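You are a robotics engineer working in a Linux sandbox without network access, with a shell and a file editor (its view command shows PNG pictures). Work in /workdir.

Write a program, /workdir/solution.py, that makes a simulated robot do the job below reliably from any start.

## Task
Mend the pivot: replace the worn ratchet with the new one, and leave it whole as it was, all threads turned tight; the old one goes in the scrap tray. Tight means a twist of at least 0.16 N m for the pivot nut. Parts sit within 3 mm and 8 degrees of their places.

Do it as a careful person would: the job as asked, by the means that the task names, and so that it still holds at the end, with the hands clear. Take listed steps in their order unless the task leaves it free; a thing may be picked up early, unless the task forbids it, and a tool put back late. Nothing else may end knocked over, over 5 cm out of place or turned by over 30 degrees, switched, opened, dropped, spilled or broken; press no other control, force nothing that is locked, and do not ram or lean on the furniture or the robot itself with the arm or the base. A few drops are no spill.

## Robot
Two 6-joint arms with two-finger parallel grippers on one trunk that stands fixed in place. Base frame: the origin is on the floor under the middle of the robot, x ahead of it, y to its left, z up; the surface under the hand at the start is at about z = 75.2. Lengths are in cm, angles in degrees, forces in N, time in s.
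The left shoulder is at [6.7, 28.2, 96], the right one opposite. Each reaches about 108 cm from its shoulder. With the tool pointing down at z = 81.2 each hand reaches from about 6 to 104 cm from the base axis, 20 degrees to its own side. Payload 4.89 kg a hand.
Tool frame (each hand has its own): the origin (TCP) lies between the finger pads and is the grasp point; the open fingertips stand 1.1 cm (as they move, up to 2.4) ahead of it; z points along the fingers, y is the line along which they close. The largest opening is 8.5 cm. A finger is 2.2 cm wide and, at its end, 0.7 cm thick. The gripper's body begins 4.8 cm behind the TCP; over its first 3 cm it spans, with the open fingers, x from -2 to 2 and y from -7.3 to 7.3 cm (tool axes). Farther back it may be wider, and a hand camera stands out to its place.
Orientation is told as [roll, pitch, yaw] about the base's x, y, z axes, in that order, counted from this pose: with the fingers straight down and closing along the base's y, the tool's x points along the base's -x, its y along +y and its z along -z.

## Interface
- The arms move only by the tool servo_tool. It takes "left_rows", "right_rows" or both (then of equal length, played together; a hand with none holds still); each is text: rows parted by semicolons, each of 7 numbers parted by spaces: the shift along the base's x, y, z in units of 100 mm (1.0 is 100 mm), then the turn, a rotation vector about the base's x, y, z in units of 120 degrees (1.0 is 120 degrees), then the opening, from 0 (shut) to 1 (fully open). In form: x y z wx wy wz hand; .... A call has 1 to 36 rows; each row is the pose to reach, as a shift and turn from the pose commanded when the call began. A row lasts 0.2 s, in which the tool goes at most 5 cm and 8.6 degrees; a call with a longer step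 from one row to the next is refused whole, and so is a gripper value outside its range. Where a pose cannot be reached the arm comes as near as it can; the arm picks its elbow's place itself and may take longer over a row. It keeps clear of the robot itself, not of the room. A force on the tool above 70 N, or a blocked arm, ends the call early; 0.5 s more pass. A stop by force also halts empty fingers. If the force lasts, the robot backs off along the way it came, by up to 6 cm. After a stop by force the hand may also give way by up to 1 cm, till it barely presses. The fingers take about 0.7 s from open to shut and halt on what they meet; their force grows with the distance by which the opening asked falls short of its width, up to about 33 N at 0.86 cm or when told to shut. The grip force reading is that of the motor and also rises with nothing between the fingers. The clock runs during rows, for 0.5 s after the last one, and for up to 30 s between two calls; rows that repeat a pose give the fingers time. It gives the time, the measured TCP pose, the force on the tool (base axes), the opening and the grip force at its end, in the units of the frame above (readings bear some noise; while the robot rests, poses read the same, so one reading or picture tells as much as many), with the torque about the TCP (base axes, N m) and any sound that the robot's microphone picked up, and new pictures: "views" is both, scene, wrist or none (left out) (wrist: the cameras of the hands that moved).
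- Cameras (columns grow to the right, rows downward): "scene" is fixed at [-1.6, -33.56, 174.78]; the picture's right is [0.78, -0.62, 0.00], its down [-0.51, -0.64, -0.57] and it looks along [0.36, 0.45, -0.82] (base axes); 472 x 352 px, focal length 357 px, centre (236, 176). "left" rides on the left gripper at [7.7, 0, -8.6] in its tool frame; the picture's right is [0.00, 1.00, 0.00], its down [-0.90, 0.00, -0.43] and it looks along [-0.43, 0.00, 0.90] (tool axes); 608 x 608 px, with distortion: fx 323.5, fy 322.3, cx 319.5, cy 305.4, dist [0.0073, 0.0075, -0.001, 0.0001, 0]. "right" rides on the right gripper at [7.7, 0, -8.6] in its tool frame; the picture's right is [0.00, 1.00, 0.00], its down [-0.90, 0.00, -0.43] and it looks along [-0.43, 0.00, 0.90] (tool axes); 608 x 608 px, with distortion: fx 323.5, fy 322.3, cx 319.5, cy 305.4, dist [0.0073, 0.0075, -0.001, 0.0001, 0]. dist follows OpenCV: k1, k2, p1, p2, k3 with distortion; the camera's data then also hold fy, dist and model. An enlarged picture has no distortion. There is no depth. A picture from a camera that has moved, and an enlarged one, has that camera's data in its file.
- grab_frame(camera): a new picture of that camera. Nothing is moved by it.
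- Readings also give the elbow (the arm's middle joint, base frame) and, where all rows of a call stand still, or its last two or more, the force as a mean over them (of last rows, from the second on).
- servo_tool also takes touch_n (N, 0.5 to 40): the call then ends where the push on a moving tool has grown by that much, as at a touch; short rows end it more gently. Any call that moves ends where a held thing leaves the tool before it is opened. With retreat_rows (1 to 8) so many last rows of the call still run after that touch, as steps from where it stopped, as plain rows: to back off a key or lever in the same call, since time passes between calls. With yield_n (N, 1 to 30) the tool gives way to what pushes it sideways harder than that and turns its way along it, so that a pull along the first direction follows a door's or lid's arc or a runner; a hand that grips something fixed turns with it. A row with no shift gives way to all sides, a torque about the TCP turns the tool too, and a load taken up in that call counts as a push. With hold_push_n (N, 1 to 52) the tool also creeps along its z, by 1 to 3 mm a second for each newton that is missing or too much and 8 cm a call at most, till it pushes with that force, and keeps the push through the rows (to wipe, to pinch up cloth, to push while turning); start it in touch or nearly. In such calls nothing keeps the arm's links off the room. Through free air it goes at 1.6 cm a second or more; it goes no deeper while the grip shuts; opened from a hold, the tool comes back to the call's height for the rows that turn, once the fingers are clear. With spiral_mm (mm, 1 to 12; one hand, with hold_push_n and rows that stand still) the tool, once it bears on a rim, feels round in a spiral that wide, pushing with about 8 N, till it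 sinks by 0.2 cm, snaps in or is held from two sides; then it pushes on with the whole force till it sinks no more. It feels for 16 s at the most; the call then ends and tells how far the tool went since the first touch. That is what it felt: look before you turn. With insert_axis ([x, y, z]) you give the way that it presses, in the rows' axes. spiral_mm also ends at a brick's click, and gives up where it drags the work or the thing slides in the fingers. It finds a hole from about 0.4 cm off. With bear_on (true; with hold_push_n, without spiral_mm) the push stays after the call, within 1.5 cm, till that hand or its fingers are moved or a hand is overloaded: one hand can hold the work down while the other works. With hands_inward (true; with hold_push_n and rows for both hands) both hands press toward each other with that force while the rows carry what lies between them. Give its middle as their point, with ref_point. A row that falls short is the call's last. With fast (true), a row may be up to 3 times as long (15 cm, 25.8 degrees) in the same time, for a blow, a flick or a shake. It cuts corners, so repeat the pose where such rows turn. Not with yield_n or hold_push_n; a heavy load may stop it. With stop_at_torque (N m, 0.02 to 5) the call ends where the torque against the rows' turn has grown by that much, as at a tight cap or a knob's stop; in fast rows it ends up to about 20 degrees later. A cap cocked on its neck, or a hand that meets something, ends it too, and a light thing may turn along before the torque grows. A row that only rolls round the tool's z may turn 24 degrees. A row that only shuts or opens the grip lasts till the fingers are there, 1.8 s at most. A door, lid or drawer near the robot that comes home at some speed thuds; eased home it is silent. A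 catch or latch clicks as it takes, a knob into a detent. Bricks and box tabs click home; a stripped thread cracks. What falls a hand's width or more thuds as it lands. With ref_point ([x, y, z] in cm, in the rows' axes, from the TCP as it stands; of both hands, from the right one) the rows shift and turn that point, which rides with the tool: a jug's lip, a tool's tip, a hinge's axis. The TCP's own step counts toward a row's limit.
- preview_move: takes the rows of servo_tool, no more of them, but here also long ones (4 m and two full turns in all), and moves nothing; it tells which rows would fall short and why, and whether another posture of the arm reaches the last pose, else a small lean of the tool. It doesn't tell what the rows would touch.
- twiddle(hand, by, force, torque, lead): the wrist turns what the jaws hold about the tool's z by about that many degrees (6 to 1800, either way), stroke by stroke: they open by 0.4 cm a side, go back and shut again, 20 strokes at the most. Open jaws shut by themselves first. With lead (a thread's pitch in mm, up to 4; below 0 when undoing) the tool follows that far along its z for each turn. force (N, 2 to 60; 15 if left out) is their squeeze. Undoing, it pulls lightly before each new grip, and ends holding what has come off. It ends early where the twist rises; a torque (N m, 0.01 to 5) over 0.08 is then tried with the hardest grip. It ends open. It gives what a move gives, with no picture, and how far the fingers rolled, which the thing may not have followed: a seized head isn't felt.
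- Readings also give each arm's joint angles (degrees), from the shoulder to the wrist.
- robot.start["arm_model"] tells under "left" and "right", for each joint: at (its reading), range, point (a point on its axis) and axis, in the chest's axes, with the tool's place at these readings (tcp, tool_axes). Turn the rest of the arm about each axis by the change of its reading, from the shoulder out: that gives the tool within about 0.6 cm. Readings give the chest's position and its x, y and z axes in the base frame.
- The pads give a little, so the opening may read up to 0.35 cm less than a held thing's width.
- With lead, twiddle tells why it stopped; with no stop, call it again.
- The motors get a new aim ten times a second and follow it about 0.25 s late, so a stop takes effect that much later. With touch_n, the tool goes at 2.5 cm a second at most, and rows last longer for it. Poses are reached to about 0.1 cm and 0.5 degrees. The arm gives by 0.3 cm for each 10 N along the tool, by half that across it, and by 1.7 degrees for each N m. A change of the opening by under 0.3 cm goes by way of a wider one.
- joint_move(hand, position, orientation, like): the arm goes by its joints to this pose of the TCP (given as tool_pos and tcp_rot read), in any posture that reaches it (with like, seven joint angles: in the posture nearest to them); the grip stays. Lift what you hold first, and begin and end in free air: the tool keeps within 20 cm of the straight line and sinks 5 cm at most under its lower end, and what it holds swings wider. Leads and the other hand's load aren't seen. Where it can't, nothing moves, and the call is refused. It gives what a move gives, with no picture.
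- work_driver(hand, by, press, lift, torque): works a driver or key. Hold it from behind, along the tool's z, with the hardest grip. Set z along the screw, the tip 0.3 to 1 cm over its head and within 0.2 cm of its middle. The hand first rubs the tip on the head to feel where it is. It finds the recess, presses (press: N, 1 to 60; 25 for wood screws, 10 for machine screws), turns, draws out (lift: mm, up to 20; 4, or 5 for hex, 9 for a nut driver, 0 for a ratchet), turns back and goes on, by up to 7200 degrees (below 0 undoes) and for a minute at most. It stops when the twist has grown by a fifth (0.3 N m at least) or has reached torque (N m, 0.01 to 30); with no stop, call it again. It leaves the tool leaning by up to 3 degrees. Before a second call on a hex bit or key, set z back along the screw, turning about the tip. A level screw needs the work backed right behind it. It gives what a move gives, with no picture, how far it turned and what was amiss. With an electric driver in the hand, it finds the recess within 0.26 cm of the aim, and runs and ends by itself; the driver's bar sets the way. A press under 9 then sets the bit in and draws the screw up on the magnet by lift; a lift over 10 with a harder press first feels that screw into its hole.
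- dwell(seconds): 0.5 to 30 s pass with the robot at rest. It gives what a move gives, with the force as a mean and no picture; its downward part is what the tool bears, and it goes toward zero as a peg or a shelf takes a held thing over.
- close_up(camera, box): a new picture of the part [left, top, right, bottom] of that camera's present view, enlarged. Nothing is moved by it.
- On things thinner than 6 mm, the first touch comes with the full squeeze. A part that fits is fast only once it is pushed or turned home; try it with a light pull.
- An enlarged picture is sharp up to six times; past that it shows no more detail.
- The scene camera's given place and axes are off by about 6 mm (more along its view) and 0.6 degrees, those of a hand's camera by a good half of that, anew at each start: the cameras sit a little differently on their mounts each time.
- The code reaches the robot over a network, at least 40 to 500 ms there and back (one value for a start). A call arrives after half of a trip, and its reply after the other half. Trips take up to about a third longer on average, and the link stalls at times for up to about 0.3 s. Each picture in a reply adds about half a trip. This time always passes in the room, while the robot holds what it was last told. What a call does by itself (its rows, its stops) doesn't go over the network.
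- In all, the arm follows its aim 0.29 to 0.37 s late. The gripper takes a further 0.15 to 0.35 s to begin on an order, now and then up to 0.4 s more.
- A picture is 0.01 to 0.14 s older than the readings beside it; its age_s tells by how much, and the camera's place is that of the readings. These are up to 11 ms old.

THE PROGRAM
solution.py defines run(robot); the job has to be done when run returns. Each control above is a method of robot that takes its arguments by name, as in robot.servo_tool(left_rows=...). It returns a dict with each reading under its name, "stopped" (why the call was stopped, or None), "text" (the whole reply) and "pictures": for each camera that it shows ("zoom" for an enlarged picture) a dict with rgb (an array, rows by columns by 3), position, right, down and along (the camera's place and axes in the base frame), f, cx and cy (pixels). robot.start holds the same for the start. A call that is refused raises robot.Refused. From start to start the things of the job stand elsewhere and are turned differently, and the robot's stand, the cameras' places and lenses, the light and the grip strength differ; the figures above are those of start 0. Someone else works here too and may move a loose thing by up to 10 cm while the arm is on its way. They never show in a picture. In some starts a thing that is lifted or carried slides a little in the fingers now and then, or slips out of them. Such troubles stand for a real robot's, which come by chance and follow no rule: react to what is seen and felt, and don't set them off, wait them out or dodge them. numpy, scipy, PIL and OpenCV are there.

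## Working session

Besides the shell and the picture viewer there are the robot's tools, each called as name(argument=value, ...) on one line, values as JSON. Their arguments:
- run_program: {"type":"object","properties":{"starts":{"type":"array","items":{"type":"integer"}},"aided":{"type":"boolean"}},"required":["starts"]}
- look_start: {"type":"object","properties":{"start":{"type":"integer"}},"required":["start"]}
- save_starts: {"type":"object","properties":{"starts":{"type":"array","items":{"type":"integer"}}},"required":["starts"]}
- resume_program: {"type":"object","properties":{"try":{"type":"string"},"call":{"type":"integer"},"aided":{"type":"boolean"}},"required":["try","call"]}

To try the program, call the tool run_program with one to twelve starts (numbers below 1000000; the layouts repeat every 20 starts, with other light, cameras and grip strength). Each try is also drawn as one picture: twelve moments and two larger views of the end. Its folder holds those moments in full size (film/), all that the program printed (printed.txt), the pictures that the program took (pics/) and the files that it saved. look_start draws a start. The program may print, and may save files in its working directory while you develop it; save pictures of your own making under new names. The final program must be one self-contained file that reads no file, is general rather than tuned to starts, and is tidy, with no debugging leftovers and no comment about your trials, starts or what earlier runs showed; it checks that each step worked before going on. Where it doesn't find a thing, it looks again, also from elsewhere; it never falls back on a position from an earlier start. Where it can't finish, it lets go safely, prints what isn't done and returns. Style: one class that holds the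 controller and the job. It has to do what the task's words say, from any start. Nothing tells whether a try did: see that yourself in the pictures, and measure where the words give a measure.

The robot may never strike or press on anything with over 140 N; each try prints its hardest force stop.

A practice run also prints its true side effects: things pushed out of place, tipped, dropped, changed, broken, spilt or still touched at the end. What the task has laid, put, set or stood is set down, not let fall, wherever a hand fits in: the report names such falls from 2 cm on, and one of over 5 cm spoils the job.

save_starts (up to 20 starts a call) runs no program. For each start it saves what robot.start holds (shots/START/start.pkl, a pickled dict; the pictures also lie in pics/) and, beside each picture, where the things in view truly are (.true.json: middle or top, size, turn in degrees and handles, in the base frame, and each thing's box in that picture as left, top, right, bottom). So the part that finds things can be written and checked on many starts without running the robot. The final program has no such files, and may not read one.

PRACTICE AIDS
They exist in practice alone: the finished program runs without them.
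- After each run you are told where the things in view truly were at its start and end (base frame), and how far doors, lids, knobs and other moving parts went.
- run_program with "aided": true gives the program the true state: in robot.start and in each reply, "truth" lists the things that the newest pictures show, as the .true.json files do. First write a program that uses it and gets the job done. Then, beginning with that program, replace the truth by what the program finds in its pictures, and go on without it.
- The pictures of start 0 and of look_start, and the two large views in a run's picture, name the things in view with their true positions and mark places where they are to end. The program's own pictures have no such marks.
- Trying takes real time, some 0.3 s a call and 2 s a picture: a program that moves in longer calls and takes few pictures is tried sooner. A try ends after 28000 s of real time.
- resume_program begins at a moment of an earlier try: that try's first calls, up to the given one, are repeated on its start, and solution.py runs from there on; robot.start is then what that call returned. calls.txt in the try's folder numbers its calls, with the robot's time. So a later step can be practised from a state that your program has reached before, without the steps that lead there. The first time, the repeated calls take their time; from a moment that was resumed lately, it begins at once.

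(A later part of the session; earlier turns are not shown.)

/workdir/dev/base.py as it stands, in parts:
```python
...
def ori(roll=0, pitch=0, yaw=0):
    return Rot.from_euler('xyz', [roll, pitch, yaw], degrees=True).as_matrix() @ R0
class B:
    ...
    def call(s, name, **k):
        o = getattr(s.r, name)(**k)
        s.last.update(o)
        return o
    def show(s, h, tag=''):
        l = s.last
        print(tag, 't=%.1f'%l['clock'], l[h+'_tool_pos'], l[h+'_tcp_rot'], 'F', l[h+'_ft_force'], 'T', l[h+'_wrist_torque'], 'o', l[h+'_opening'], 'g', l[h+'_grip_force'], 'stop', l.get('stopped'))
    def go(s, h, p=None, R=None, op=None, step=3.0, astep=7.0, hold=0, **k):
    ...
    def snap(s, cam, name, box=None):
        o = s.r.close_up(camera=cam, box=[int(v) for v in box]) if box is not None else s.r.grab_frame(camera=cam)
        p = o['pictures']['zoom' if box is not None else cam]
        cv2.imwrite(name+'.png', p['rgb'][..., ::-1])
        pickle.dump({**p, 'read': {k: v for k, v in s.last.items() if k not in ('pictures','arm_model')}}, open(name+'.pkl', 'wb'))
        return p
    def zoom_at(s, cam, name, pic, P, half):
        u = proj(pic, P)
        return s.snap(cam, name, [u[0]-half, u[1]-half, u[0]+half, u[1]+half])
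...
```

run_program(starts=[0], aided=true)

```text
start 0: the program ran to its end; ended at 35 s after 30 calls; force stops 0; side effects: none; picture: runs/002_start0/film.png
truly, at the start (base frame, cm): new ratchet middle [26.0, -14.0, 76.9], turned -90.0 degrees; visor carrier middle [42.9, 5.6, 104.7], turned -90.0 degrees; pivot cover middle [42.9, 4.4, 105.4], turned -90.0 degrees; pawl middle [42.9, 1.4, 103.6], turned -90.0 degrees; pivot nut middle [42.9, 4.5, 106.3], turned -90.0 degrees; worn ratchet middle [42.9, 4.4, 103.4], turned -90.0 degrees; scrap tray top [27.1, 19.8, 76.2], turned -90.0 degrees; green helmet middle [43.2, 4.2, 91.9], turned -90.0 degrees
truly, at the end (base frame, cm): new ratchet middle [26.0, -14.0, 76.9], turned -90.0 degrees; damper ring middle [42.9, 4.4, 104.1], turned -90.0 degrees; visor carrier middle [42.9, 5.6, 104.7], turned -90.0 degrees; pivot cover middle [42.9, 4.4, 105.4], turned -90.0 degrees; pawl middle [42.9, 1.4, 103.6], turned -90.0 degrees; pivot nut middle [42.9, 4.5, 106.3], turned -90.0 degrees; worn ratchet middle [42.9, 4.4, 103.4], turned -90.0 degrees; scrap tray top [27.1, 19.8, 76.2], turned -90.0 degrees; green helmet middle [43.2, 4.2, 91.9], turned -90.0 degrees
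76.9], 'size': [4.0, 4.0, 0.7], 'yaw': -90.0, 'tilt': 0, 'foot_top_z': [76.6, 77.3]}, {'name': 'visor carrier', 'centre': [42.9, 5.6, 104.7], 'size': [5.7, 3.2, 0.7], 'yaw': -90.0, 'tilt': 1, 'foot_top_z': [104.3, 105.1]}, {'name': 'pivot cover', 'centre': [42.9, 4.4, 105.4], 'size': [5.2, 5.2, 0.7], 'yaw': -90.0, 'tilt': 1, 'foot_top_z': [105.0, 105.8]}, {'name': 'pawl', 'centre': [42.9, 1.4, 103.6], 'size': [1.4, 2.3, 0.9], 'yaw': -90.0, 'tilt': 1, 'foot_top_z': [103.1, 104.1]}, {'name': 'pivot nut', 'centre': [42.9, 4.5, 106.3], 'size': [2.6, 2.6, 1.1], 'yaw': -90.0, 'tilt': 1, 'foot_top_z': [105.7, 106.9]}, {'name': 'worn ratchet', 'centre': [42.9, 4.4, 103.4], 'size': [4.0, 4.0, 0.7], 'yaw': -90.0, 'tilt': 1, 'foot_top_z': [103.0, 103.8]}, {'name': 'scrap tray', 'top': [27.1, 19.8, 76.2], 'size': [10.4, 8.4], 'yaw': -90.0}, {'name': 'green helmet', 'centre': [43.2, 4.2, 91.9], 'size': [28.3, 25.9, 29.6], 'yaw': -90.0, 'tilt': 1, 'foot_top_z': [76.6, 107.1]}]
 t=3.3 [43.87, -11.87, 118.06] [0.1, -34.8, -0.1] F [0.1, -0.1, 0.0] T [-0.03, 0.0, 0.04] o 8.5 g 0.2 stop None
 t=5.5 [55.19, -0.16, 116.84] [0.0, -15.3, 0.1] F [0.9, 0.0, 0.3] T [0.0, -0.04, 0.0] o 8.5 g 0.0 stop None
clock: 5.5
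left_tool_pos: [39.99, 39.98, 121.83]
left_tcp_rot: [0.0, 0.0, 0.0]
left_ft_force: [0.6, -0.2, -0.3]
left_wrist_torque: [0.0, 0.01, 0.03]
left_opening: 8.52
left_grip_force: 0.2
left_joint angles: [-19.8, -22.7, 0.0, 96.6, 74.0, 90.0, -19.7]
left_elbow: [-9.15, 35.95, 135.07]
right_tool_pos: [55.19, -0.16, 116.84]
right_tcp_rot: [0.0, -15.3, 0.1]
right_ft_force: [0.9, 0.0, 0.3]
right_wrist_torque: [0.0, -0.04, 0.0]
right_opening: 8.5
right_grip_force: 0.0
right_joint angles: [31.4, 12.8, 0.0, 76.5, 102.4, 97.8, 30.4]
right_elbow: [13.71, -36.51, 137.32]
right joints allow a turn about the tool's z of: [140.0, -200.0]
chest position: [-0.01, -0.0, 95.99]
chest axes: [[1.0, 0.0001, -0.0001], [-0.0001, 1.0, 0.0], [0.0001, 0.0, 1.0]]
 t=8.8 [42.92, 4.24, 111.94] [0.0, 0.2, 0.0] F [-0.6, -0.2, -0.6] T [0.01, -0.01, 0.0] o 8.5 g 0.0 stop None
 t=11.2 [42.94, 4.67, 111.95] [0.2, -0.2, 44.9] F [0.0, -0.5, -0.1] T [0.0, -0.01, 0.02] o 8.5 g 0.1 stop None
 t=13.7 [42.94, 4.4, 112.07] [-0.2, -0.3, 90.2] F [-0.2, 0.9, 0.1] T [0.02, 0.0, 0.02] o 8.5 g 0.0 stop None
 t=18.8 [42.94, 4.54, 111.92] [-0.2, 0.3, -45.1] F [0.0, -0.1, -0.8] T [0.04, 0.01, 0.02] o 8.5 g 0.1 stop None
 t=21.3 [42.76, 4.39, 112.02] [0.0, -0.1, -90.0] F [0.2, -0.1, 0.4] T [0.0, 0.0, -0.03] o 8.5 g 0.0 stop None
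```

```bash
cd /workdir; ls runs/002_start0 runs/002_start0/pics; cat runs/002_start0/calls.txt | cut -c1-200; python3 -c "
import cv2,numpy as np
d='runs/002_start0/'
ims=[cv2.imread(d+n+'.png') for n in ['sheet0','sheet1','sheet1z']]
print([i.shape for i in ims])
cv2.imwrite('v/a.png',np.hstack([cv2.resize(i,(608,608))[::-1,::-1] for i in ims]))
ims=[cv2.resize(cv2.imread(d+n+'.png'),(608,608)) for n in ['piv0z','piv1z','piv2z','piv3z','piv4z','mat1z']]
cv2.imwrite('v/b.png',np.vstack([np.hstack(ims[:3]),np.hstack(ims[3:])]))
"
```

```text
runs/002_start0:
calls.txt
film
film.png
mat0.pkl
mat0.png
mat1.pkl
mat1.png
mat1z.pkl
mat1z.png
pics
piv0.pkl
piv0.png
piv0z.pkl
piv0z.png
piv1.pkl
piv1.png
piv1z.pkl
piv1z.png
piv2.pkl
piv2.png
piv2z.pkl
piv2z.png
piv3.pkl
piv3.png
piv3z.pkl
piv3z.png
piv4.pkl
piv4.png
piv4z.pkl
piv4z.png
printed.txt
sheet0.pkl
sheet0.png
sheet1.pkl
sheet1.png
sheet1z.pkl
sheet1z.png
solution.py

runs/002_start0/pics:
000_left.json
000_left.png
000_right.json
000_right.png
000_scene.json
000_scene.png
003_right.json
003_right.png
006_right.json
006_right.png
007_zoom.json
007_zoom.png
010_right.json
010_right.png
011_zoom.json
011_zoom.png
014_right.json
014_right.png
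015_zoom.json
015_zoom.png
017_right.json
017_right.png
018_zoom.json
018_zoom.png
021_right.json
021_right.png
022_zoom.json
022_zoom.png
024_right.json
024_right.png
025_zoom.json
025_zoom.png
030_right.json
030_right.png
033_right.json
033_right.png
034_zoom.json
034_zoom.png
1 1.6 s servo_tool
2 3.3 s servo_tool
3 3.4 s grab_frame
4 5.5 s servo_tool
5 5.6 s grab_frame
6 5.8 s close_up
7 7.6 s servo_tool
8 8.8 s servo_tool
9 8.8 s grab_frame
10 9.0 s close_up
11 11.2 s servo_tool
12 11.3 s grab_frame
13 11.5 s close_up
14 13.7 s servo_tool
15 13.8 s grab_frame
16 14.0 s close_up
17 18.8 s servo_tool
18 18.9 s grab_frame
19 19.1 s close_up
20 21.3 s servo_tool
21 21.4 s grab_frame
22 21.5 s close_up
23 25.0 s servo_tool
24 27.3 s servo_tool
25 29.7 s servo_tool
26 29.8 s grab_frame
27 31.4 s servo_tool
28 31.5 s grab_frame
29 31.7 s close_up
30 34.9 s servo_tool
[(608, 608, 3), (608, 608, 3), (608, 608, 3)]
```

View /workdir/v/a.png

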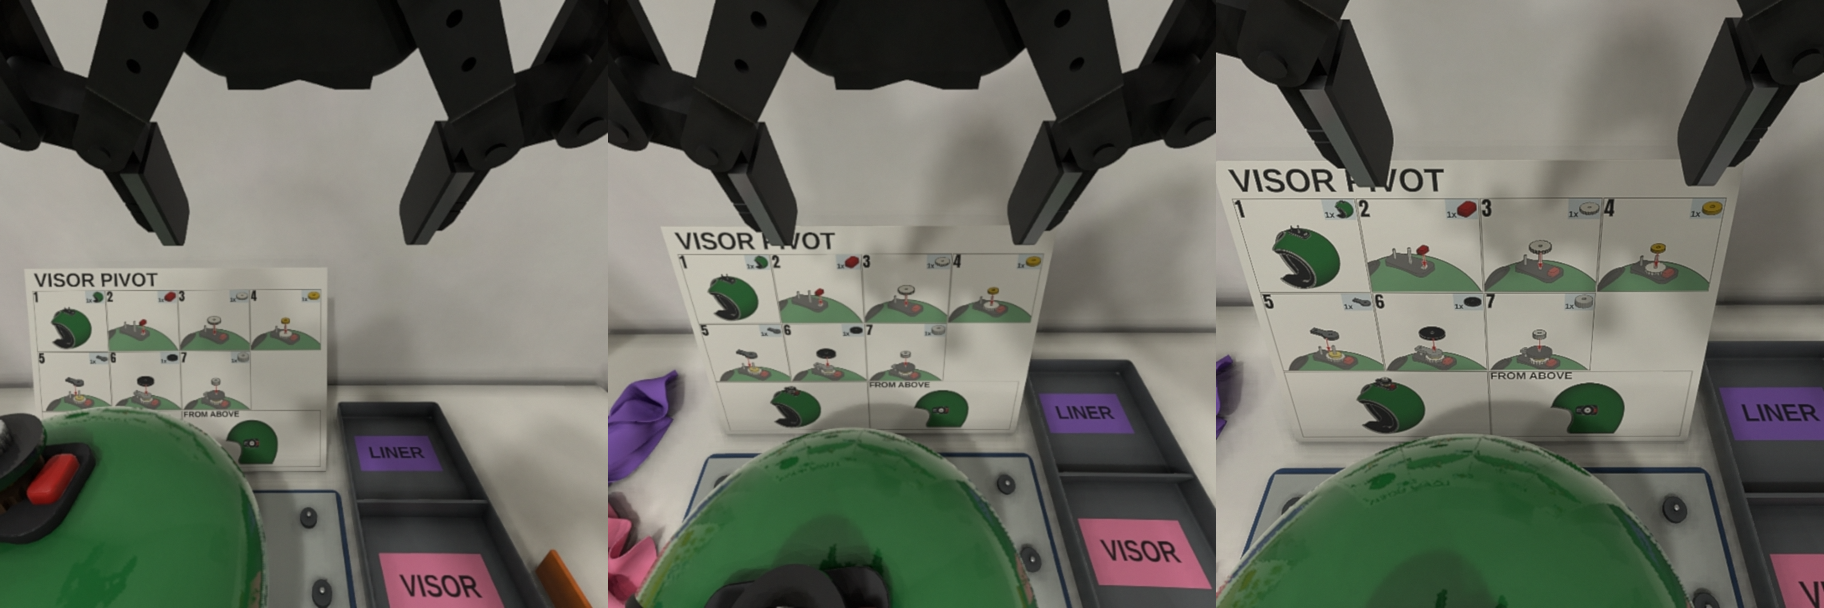

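View /workdir/v/b.png

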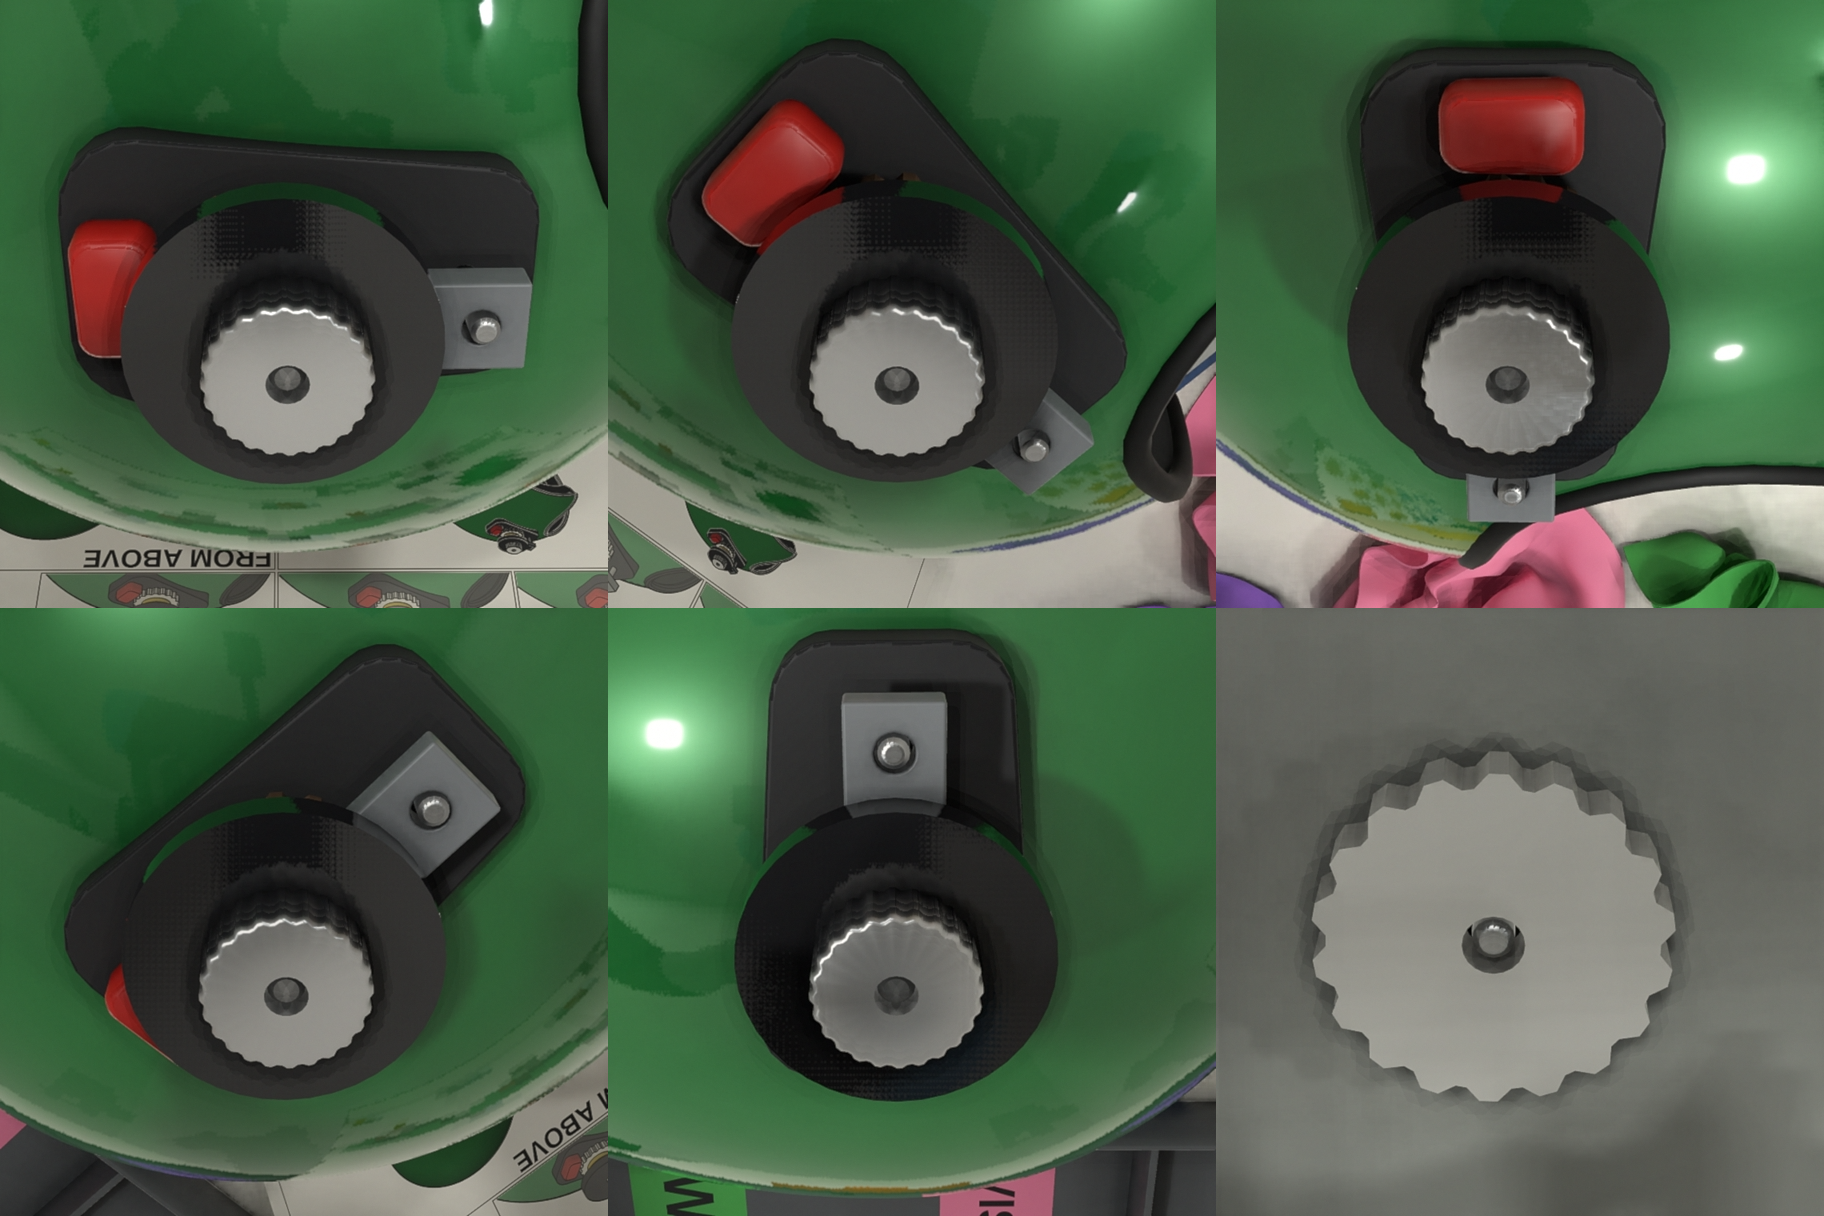

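```bash
cd /workdir; cat > dev/e2.py <<'EOF'
def run(robot):
    b = B(robot)
    P = np.array([42.9, 4.45, 105.0])
    b.go('left', [40, 45, 122])
    b.go('right', [55, 0, 117], ori(0, -15, 0)); b.show('right')
    b.go('right', [62, 4, 108], ori(0, -15, 0)); b.show('right')
    p = b.snap('right', 'sheet1')
    b.snap('right', 'sheet1a', [50, 150, 330, 430])
    b.snap('right', 'sheet1b', [300, 150, 580, 430])
    b.go('right', [55, 0, 117], ori(0, -15, 0)); b.show('right')
    # side views
    for i, (yaw, pit) in enumerate([(0, -55), (45, -50), (80, -50)]):
        R = Rot.from_euler('z', yaw, degrees=True).as_matrix() @ ori(0, pit, 0)
        cam_dir = R @ np.array([-0.43, 0, 0.9])
        b.go('right', P + [0, 0, 14], R)
        R = Rot.from_euler('z', yaw, degrees=True).as_matrix() @ ori(0, pit+10, 0)
        T = P - R @ np.array([3.5, 0, 6.0])
        b.go('right', T, R); b.show('right')
        p = b.snap('right', 'side%d' % i)
        b.zoom_at('right', 'side%dz' % i, p, P - [0, 0, 0.5], 110)
        b.go('right', T + [0, 0, 10])
    b.go('right', P + [0, 0, 14], ori(0, 0, 0))
    b.go('right', [33, -18, 117])
    b.go('right', [40, -18, 105])
    p = b.snap('right', 'mat0')
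    b.go('right', [33, -19, 92], ori(0, 0, 60))
    b.show('right')
    R = Rot.from_euler('z', 60, degrees=True).as_matrix() @ ori(0, -30, 0)
    b.go('right', [26, -19, 85], R)
    b.show('right')
    p = b.snap('right', 'mat1')
    b.zoom_at('right', 'mat1z', p, [26, -14, 76.9], 60)
    b.zoom_at('right', 'mat2z', p, [34, -14.5, 76.5], 40)
    b.go('right', [30, -16, 117])
EOF
cat dev/base.py dev/e2.py > solution.py
```

```text
(no output)
```

run_program(starts=[0])

```text
start 0: the program ran to its end; ended at 40 s after 32 calls; force stops 0; side effects: none; picture: runs/003_start0/film.png
truly, at the start (base frame, cm): new ratchet middle [26.0, -14.0, 76.9], turned -90.0 degrees; visor carrier middle [42.9, 5.6, 104.7], turned -90.0 degrees; pivot cover middle [42.9, 4.4, 105.4], turned -90.0 degrees; pawl middle [42.9, 1.4, 103.6], turned -90.0 degrees; pivot nut middle [42.9, 4.5, 106.3], turned -90.0 degrees; worn ratchet middle [42.9, 4.4, 103.4], turned -90.0 degrees; scrap tray top [27.1, 19.8, 76.2], turned -90.0 degrees; green helmet middle [43.2, 4.2, 91.9], turned -90.0 degrees
truly, at the end (base frame, cm): new ratchet middle [26.0, -14.0, 76.9], turned -90.0 degrees; damper ring middle [42.9, 4.4, 104.1], turned -90.0 degrees; visor carrier middle [42.9, 5.6, 104.7], turned -90.0 degrees; pivot cover middle [42.9, 4.4, 105.4], turned -90.0 degrees; pawl middle [42.9, 1.4, 103.6], turned -90.0 degrees; pivot nut middle [42.9, 4.5, 106.3], turned -90.0 degrees; worn ratchet middle [42.9, 4.4, 103.4], turned -90.0 degrees; scrap tray top [27.1, 19.8, 76.2], turned -90.0 degrees; green helmet middle [43.2, 4.2, 91.9], turned -90.0 degrees
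 t=4.5 [55.0, 0.07, 116.84] [0.0, -15.0, -0.2] F [0.1, -0.2, 0.4] T [0.0, -0.01, 0.0] o 8.5 g 0.1 stop None
 t=6.2 [62.03, 3.9, 108.03] [-0.1, -14.9, 0.2] F [0.0, 0.8, 0.9] T [-0.05, -0.01, -0.01] o 8.5 g 0.1 stop None
 t=8.4 [54.97, -0.05, 117.14] [0.1, -15.1, -0.2] F [0.3, 0.4, 0.0] T [-0.01, 0.02, 0.03] o 8.5 g 0.1 stop None
 t=11.8 [41.23, 4.35, 111.74] [0.0, -45.3, -0.2] F [-0.2, -0.5, 0.4] T [0.03, -0.03, 0.03] o 8.5 g 0.1 stop None
 t=17.2 [42.19, 3.49, 111.75] [0.4, -40.0, 44.8] F [0.5, 0.3, -0.3] T [0.01, 0.02, 0.0] o 8.5 g 0.0 stop None
 t=22.4 [42.78, 3.36, 111.72] [0.2, -40.2, 80.0] F [0.4, -0.1, -0.7] T [0.01, 0.02, -0.02] o 8.5 g 0.0 stop None
 t=34.8 [33.02, -19.0, 92.05] [0.0, 0.2, 60.4] F [0.9, -0.1, -1.1] T [0.0, 0.0, -0.01] o 8.5 g 0.1 stop None
 t=36.4 [28.23, -18.93, 87.25] [0.3, -20.8, 59.8] F [-0.3, 0.5, -0.6] T [0.0, -0.03, 0.0] o 8.5 g 0.1 stop None
```

```bash
cd /workdir; cat > dev/mont.py <<'EOF'
import sys, cv2, numpy as np, glob, os
# usage: mont.py dir cols size names...
d=sys.argv[1]; cols=int(sys.argv[2]); sz=int(sys.argv[3]); ims=[]
names=[]
for n in sys.argv[4:]:
    if '*' in n or '?' in n: names+= [os.path.basename(x)[:-4] for x in sorted(glob.glob(d+'/'+n+'.png'))]
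    else: names.append(n)
for n in names:
    flip=n.startswith('~'); n=n.lstrip('~')
    i=cv2.imread(d+'/'+n+'.png')
    if i is None: print('missing',n); continue
    i=cv2.resize(i,(sz,sz),interpolation=cv2.INTER_AREA)
    if flip: i=i[::-1,::-1].copy()
    cv2.putText(i,n,(4,16),0,0.5,(0,255,255),1)
    ims.append(i)
while len(ims)%cols: ims.append(np.zeros_like(ims[0]))
cv2.imwrite('/workdir/v/a.png',np.vstack([np.hstack(ims[i:i+cols]) for i in range(0,len(ims),cols)]))
EOF
python3 dev/mont.py runs/003_start0 3 560 '~sheet1a' '~sheet1b' mat0 '~side0z' '~side1z' '~side2z' mat1 '~mat1z' '~mat2z'; tail -5 runs/003_start0/calls.txt
```

```text
28 36.4 s servo_tool
29 36.5 s grab_frame
30 36.6 s close_up
31 36.8 s close_up
32 39.6 s servo_tool
```

View /workdir/v/a.png

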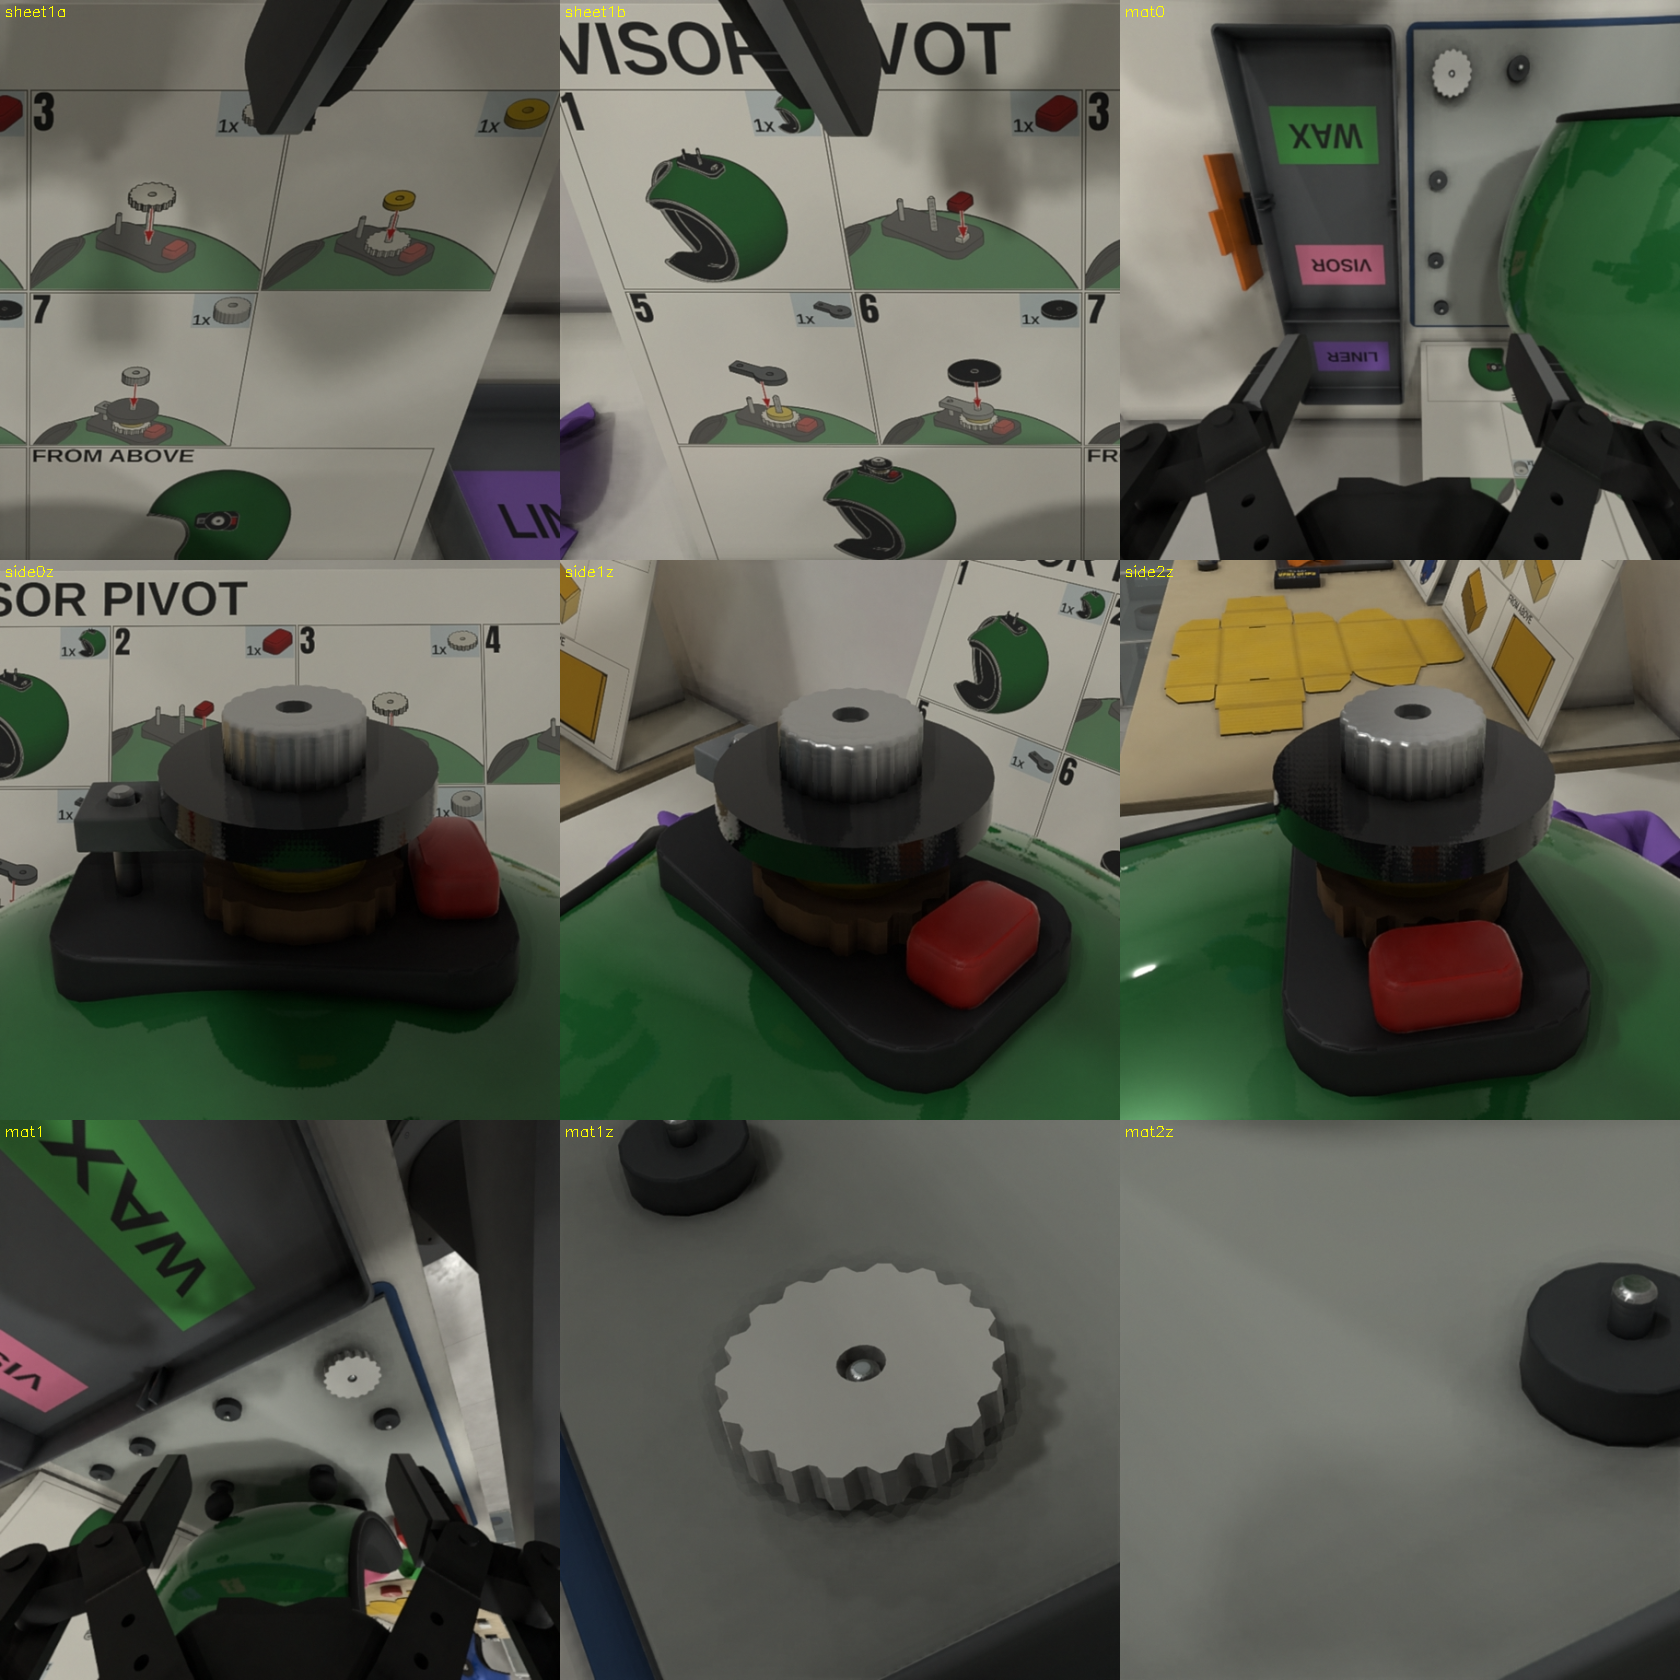

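```bash
cd /workdir; cat > dev/e3.py <<'EOF'
def run(robot):
    b = B(robot)
    P = np.array([42.9, 4.47, 106.85])
    b.go('left', [40, 45, 122])
    i = 0
    for yaw, pit, roll, h in [(0,0,0,4),(0,0,0,9),(45,0,0,4),(90,0,0,4),(90,-20,0,5),(90,20,0,5),(45,0,20,6),(0,0,-20,6),(-45,0,0,4),(-90,0,0,4)]:
        R = Rot.from_euler('z', yaw, degrees=True).as_matrix() @ ori(roll, pit, 0)
        T = P - R @ np.array([0, 0, h])
        b.go('right', T, R); b.show('right', 'a')
        if i < 3:
            b.call('dwell', seconds=1.0); b.show('right', 'dw')
            for k in range(3):
                b.go('right', T, R); b.show('right', 'c')
        p = b.snap('right', 'cal%d' % i)
        b.zoom_at('right', 'cal%dz' % i, p, P, 50)
        i += 1
    b.go('right', P + [0, 0, 10], ori(0, 0, 0))
    b.go('right', [25, 2, 117]); b.show('right')
    p = b.snap('right', 'top')
    b.go('right', [25, -2, 100]); b.show('right')
    b.go('right', [25, 2, 85]); b.show('right')
    p = b.snap('right', 'mat')
    for op in [8.5, 7, 6, 5, 4, 3, 2, 0]:
        b.go('right', [25, 2, 79.0], ori(0,0,0), op=op, hold=4); b.show('right', 'up')
        b.snap('right', 'fing%d' % op)
        o = b.go('right', [25, 2, 76.3], step=0.1, touch_n=3); b.show('right', 'touch')
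        o = b.call('dwell', seconds=0.6); b.show('right', 'dw')
    print(o['text'])
    b.go('right', [25, 2, 117])
EOF
cat dev/base.py dev/e3.py > solution.py
```

```text
(no output)
```

run_program(starts=[0], aided=true)

```text
start 0: the program ran to its end; ended at 106 s after 82 calls; force stops 0; side effects: none; picture: runs/004_start0/film.png
truly, at the start (base frame, cm): new ratchet middle [26.0, -14.0, 76.9], turned -90.0 degrees; visor carrier middle [42.9, 5.6, 104.7], turned -90.0 degrees; pivot cover middle [42.9, 4.4, 105.4], turned -90.0 degrees; pawl middle [42.9, 1.4, 103.6], turned -90.0 degrees; pivot nut middle [42.9, 4.5, 106.3], turned -90.0 degrees; worn ratchet middle [42.9, 4.4, 103.4], turned -90.0 degrees; scrap tray top [27.1, 19.8, 76.2], turned -90.0 degrees; green helmet middle [43.2, 4.2, 91.9], turned -90.0 degrees
truly, at the end (base frame, cm): new ratchet middle [26.0, -14.0, 76.9], turned -90.0 degrees; visor carrier middle [42.9, 5.6, 104.7], turned -90.0 degrees; pivot cover middle [42.9, 4.4, 105.4], turned -90.0 degrees; pawl middle [42.9, 1.4, 103.6], turned -90.0 degrees; pivot nut middle [42.9, 4.5, 106.3], turned -90.0 degrees; worn ratchet middle [42.9, 4.4, 103.4], turned -90.0 degrees; scrap tray top [27.1, 19.8, 76.2], turned -90.0 degrees; green helmet middle [43.2, 4.2, 91.9], turned -90.0 degrees; cradle board middle [40.0, 4.0, 77.6], turned -90.0 degrees; scrap tray middle [27.1, 19.8, 77.2], turned -90.0 degrees
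w 13 (right hand): the force on the tool changed by as much as was asked; the commanded pose now lies on the row's line, as far along as the tool got
dw t=85.0 [24.96, 1.95, 78.04] [0.0, 0.0, -0.1] F [0.6, -0.7, 0.5] T [-0.01, 0.03, 0.02] o 4.02 g 0.1 stop None
up t=86.8 [24.98, 1.95, 78.89] [0.0, 0.0, -0.1] F [-0.1, 0.1, 0.5] T [0.0, 0.01, 0.04] o 3.02 g 0.1 stop None
touch t=89.7 [25.09, 2.09, 78.14] [0.0, 0.0, -0.1] F [0.6, 1.2, 0.4] T [0.03, 0.01, -0.01] o 2.99 g 0.1 stop stopped in row 11 (right hand): the force on the tool changed by as much as was asked; the commanded pose now lies on the row's line, as far along as the tool got
dw t=90.9 [25.09, 2.09, 78.14] [0.0, 0.0, -0.1] F [0.1, -0.2, 0.3] T [0.01, -0.02, -0.01] o 3.06 g 0.1 stop None
up t=92.7 [24.87, 2.0, 78.98] [0.0, 0.0, -0.1] F [-0.2, -1.0, 0.2] T [-0.01, 0.01, 0.0] o 2.04 g 0.0 stop None
touch t=95.5 [24.94, 1.96, 78.2] [0.0, 0.0, -0.1] F [0.1, -0.1, 1.2] T [0.01, 0.01, -0.01] o 2.04 g 0.1 stop stopped in row 11 (right hand): the force on the tool changed by as much as was asked; the commanded pose now lies on the row's line, as far along as the tool got
dw t=96.7 [24.94, 1.96, 78.2] [0.0, 0.0, -0.1] F [-1.0, 0.0, -0.9] T [0.03, -0.03, 0.01] o 2.04 g 0.1 stop None
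up t=98.5 [25.08, 1.96, 79.02] [0.0, 0.0, -0.1] F [-0.8, 0.7, 1.0] T [-0.03, -0.02, 0.0] o 0.0 g 25.2 stop None
touch t=101.5 [25.05, 2.1, 78.19] [0.0, 0.0, -0.1] F [0.5, 0.1, 0.0] T [0.01, 0.0, -0.02] o 0.0 g 22.8 stop stopped in row 11 (right hand): the force on the tool changed by as much as was asked; the commanded pose now lies on the row's line, as far along as the tool got
dw t=102.7 [25.06, 2.11, 78.19] [0.0, 0.0, -0.1] F [1.0, -0.5, 0.5] T [0.01, -0.03, 0.01] o 0.0 g 22.6 stop None
clock: 102.7
left_tool_pos: [40.0, 44.96, 122.06]
left_tcp_rot: [0.0, 0.0, 0.0]
left_ft_force: [0.6, 0.6, -0.3]
left_mean force: [-0.09, 0.2, -0.03]
left_wrist_torque: [-0.01, 0.02, 0.02]
left_opening: 8.52
left_grip_force: 0.0
left_joint angles: [-28.1, -22.5, 0.0, 96.2, 73.7, 90.0, -28.1]
left_elbow: [-7.77, 33.82, 135.12]
right_tool_pos: [25.06, 2.11, 78.19]
right_tcp_rot: [0.0, 0.0, -0.1]
right_ft_force: [1.0, -0.5, 0.5]
right_mean force: [-0.19, 0.13, 0.13]
right_wrist_torque: [0.01, -0.03, 0.01]
right_opening: 0.0
right_grip_force: 22.6
right_joint angles: [50.4, 21.2, 0.0, 126.8, 148.0, 90.0, 50.6]
right_elbow: [15.36, -29.59, 135.53]
chest position: [-0.02, -0.01, 95.99]
chest axes: [[1.0, 0.0, 0.0], [0.0, 1.0, 0.0], [0.0, 0.0, 1.0]]
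```

```bash
cd /workdir; grep ' t=' runs/004_start0/printed.txt | cut -c1-120 | sed 's/ T \[[^]]*\]//' | head -48; python3 dev/mont.py runs/004_start0 3 608 top mat fing4
```

```text
a t=4.5 [42.84, 4.53, 110.7] [-0.1, 0.1, 0.0] F [0.0, 0.5, -0.8] o 8.5 g 0.0 stop None
dw t=6.1 [42.87, 4.53, 110.67] [0.0, 0.0, 0.0] F [0.4, -0.2, 0.5] o 8.5 g 0.2 stop None
c t=7.1 [42.95, 4.46, 110.87] [0.0, 0.0, 0.0] F [0.0, -0.2, 0.0] o 8.5 g 0.0 stop None
c t=8.0 [42.8, 4.45, 110.89] [0.0, 0.0, 0.0] F [-0.1, -0.2, 0.6] o 8.5 g 0.1 stop None
c t=9.0 [42.95, 4.46, 110.9] [0.0, 0.0, 0.0] F [0.9, 0.5, 0.4] o 8.5 g 0.0 stop None
a t=10.5 [42.87, 4.48, 115.88] [0.0, 0.0, 0.0] F [0.5, 0.8, -0.4] o 8.5 g 0.0 stop None
dw t=12.0 [42.9, 4.48, 115.86] [0.0, 0.0, 0.0] F [-0.4, 0.6, 0.7] o 8.5 g 0.0 stop None
c t=13.0 [42.9, 4.48, 115.86] [0.0, 0.0, 0.0] F [0.9, 0.1, 0.6] o 8.5 g 0.0 stop None
c t=13.9 [42.98, 4.4, 115.88] [0.0, 0.0, 0.0] F [-0.6, 0.3, 0.6] o 8.5 g 0.1 stop None
c t=14.9 [42.92, 4.47, 115.88] [0.0, 0.0, 0.0] F [0.6, 0.1, 0.2] o 8.5 g 0.1 stop None
a t=17.4 [42.8, 4.49, 110.77] [0.0, 0.2, 45.0] F [0.0, -0.5, 0.0] o 8.5 g 0.0 stop None
dw t=19.0 [42.81, 4.49, 110.79] [0.0, 0.2, 45.0] F [0.1, -0.1, 0.4] o 8.5 g 0.0 stop None
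c t=19.9 [42.87, 4.42, 110.9] [0.1, -0.3, 45.0] F [0.1, 0.8, 0.4] o 8.5 g 0.1 stop None
c t=20.9 [42.95, 4.5, 110.8] [0.0, 0.2, 45.0] F [-0.1, 0.2, 0.4] o 8.5 g 0.0 stop None
c t=22.0 [42.87, 4.54, 110.9] [0.0, 0.2, 45.0] F [1.2, -0.1, 0.3] o 8.5 g 0.0 stop None
a t=24.5 [42.88, 4.4, 110.84] [0.1, -0.1, 89.8] F [-0.1, 0.9, 0.4] o 8.5 g 0.1 stop None
a t=26.1 [42.91, 2.75, 111.6] [-0.3, -20.1, 90.2] F [0.1, -0.8, -0.7] o 8.5 g 0.1 stop None
a t=28.4 [42.92, 6.19, 111.56] [-0.2, 19.9, 90.1] F [-0.8, -0.1, 0.2] o 8.5 g 0.1 stop None
a t=31.1 [44.38, 3.06, 112.52] [20.2, -0.1, 45.0] F [0.0, -0.1, 0.6] o 8.5 g 0.1 stop None
a t=34.1 [42.89, 6.47, 112.4] [-20.1, -0.1, -0.2] F [-0.6, 0.8, 0.9] o 8.5 g 0.1 stop None
a t=36.6 [42.87, 4.5, 110.96] [0.1, 0.0, -45.0] F [-0.2, -0.8, 1.0] o 8.5 g 0.2 stop None
a t=39.1 [42.92, 4.46, 110.83] [0.1, 0.0, -89.7] F [0.0, -0.6, 0.7] o 8.5 g 0.1 stop None
 t=45.0 [25.09, 2.06, 116.96] [-0.1, -0.1, -0.1] F [-0.4, 0.1, -1.1] o 8.5 g 0.0 stop None
 t=47.1 [25.03, -2.0, 100.09] [-0.1, 0.1, -0.1] F [-0.4, -0.2, 0.3] o 8.5 g 0.0 stop None
 t=49.1 [24.92, 2.01, 84.93] [-0.2, 0.1, -0.1] F [0.1, -0.7, 0.3] o 8.5 g 0.0 stop None
up t=51.2 [24.91, 1.98, 78.99] [-0.1, 0.0, -0.1] F [0.6, 0.2, -0.6] o 8.5 g 0.0 stop None
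touch t=56.8 [25.13, 1.95, 76.87] [0.0, 0.0, -0.1] F [0.4, 0.3, -0.9] o 8.5 g 0.2 stop stopped in
dw t=58.0 [25.12, 1.96, 76.88] [0.0, 0.0, -0.1] F [0.2, -1.1, 0.3] o 8.5 g 0.0 stop None
up t=59.8 [25.01, 2.0, 78.95] [0.0, 0.0, -0.1] F [0.2, -0.4, -0.4] o 7.02 g 0.0 stop None
touch t=64.2 [24.97, 1.99, 77.41] [0.0, 0.0, -0.1] F [-0.2, -0.2, 0.9] o 7.02 g 0.0 stop stopped in
dw t=65.4 [24.97, 1.99, 77.41] [0.0, 0.0, -0.1] F [0.4, -0.2, 0.5] o 7.02 g 0.1 stop None
up t=67.2 [24.94, 1.96, 78.97] [0.0, 0.0, -0.1] F [0.0, 0.0, -0.2] o 6.04 g 0.0 stop None
touch t=71.1 [25.08, 1.98, 77.69] [0.0, 0.0, -0.1] F [0.7, -0.5, 0.6] o 6.04 g 0.6 stop stopped in
dw t=72.3 [25.08, 1.98, 77.69] [0.0, 0.0, -0.1] F [0.1, 0.0, 1.1] o 6.0 g 0.0 stop None
up t=74.0 [24.97, 2.07, 78.97] [0.0, 0.0, 0.4] F [0.4, 0.5, 0.4] o 5.05 g 0.1 stop None
touch t=77.6 [24.98, 2.07, 77.89] [0.0, 0.0, 0.4] F [0.5, 0.1, 0.4] o 5.0 g 0.0 stop stopped in 
dw t=78.8 [24.97, 2.07, 77.89] [0.0, 0.0, 0.4] F [-0.6, -0.3, 0.4] o 5.04 g 0.1 stop None
up t=80.5 [24.97, 1.93, 79.0] [0.0, 0.0, -0.1] F [1.1, 0.0, -0.1] o 4.02 g 0.0 stop None
touch t=83.8 [24.96, 1.95, 78.04] [0.0, 0.0, -0.1] F [0.5, -0.2, 0.3] o 4.02 g 0.1 stop stopped i
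dw t=85.0 [24.96, 1.95, 78.04] [0.0, 0.0, -0.1] F [0.6, -0.7, 0.5] o 4.02 g 0.1 stop None
up t=86.8 [24.98, 1.95, 78.89] [0.0, 0.0, -0.1] F [-0.1, 0.1, 0.5] o 3.02 g 0.1 stop None
touch t=89.7 [25.09, 2.09, 78.14] [0.0, 0.0, -0.1] F [0.6, 1.2, 0.4] o 2.99 g 0.1 stop stopped in 
dw t=90.9 [25.09, 2.09, 78.14] [0.0, 0.0, -0.1] F [0.1, -0.2, 0.3] o 3.06 g 0.1 stop None
up t=92.7 [24.87, 2.0, 78.98] [0.0, 0.0, -0.1] F [-0.2, -1.0, 0.2] o 2.04 g 0.0 stop None
touch t=95.5 [24.94, 1.96, 78.2] [0.0, 0.0, -0.1] F [0.1, -0.1, 1.2] o 2.04 g 0.1 stop stopped in 
dw t=96.7 [24.94, 1.96, 78.2] [0.0, 0.0, -0.1] F [-1.0, 0.0, -0.9] o 2.04 g 0.1 stop None
up t=98.5 [25.08, 1.96, 79.02] [0.0, 0.0, -0.1] F [-0.8, 0.7, 1.0] o 0.0 g 25.2 stop None
touch t=101.5 [25.05, 2.1, 78.19] [0.0, 0.0, -0.1] F [0.5, 0.1, 0.0] o 0.0 g 22.8 stop stopped in r
```

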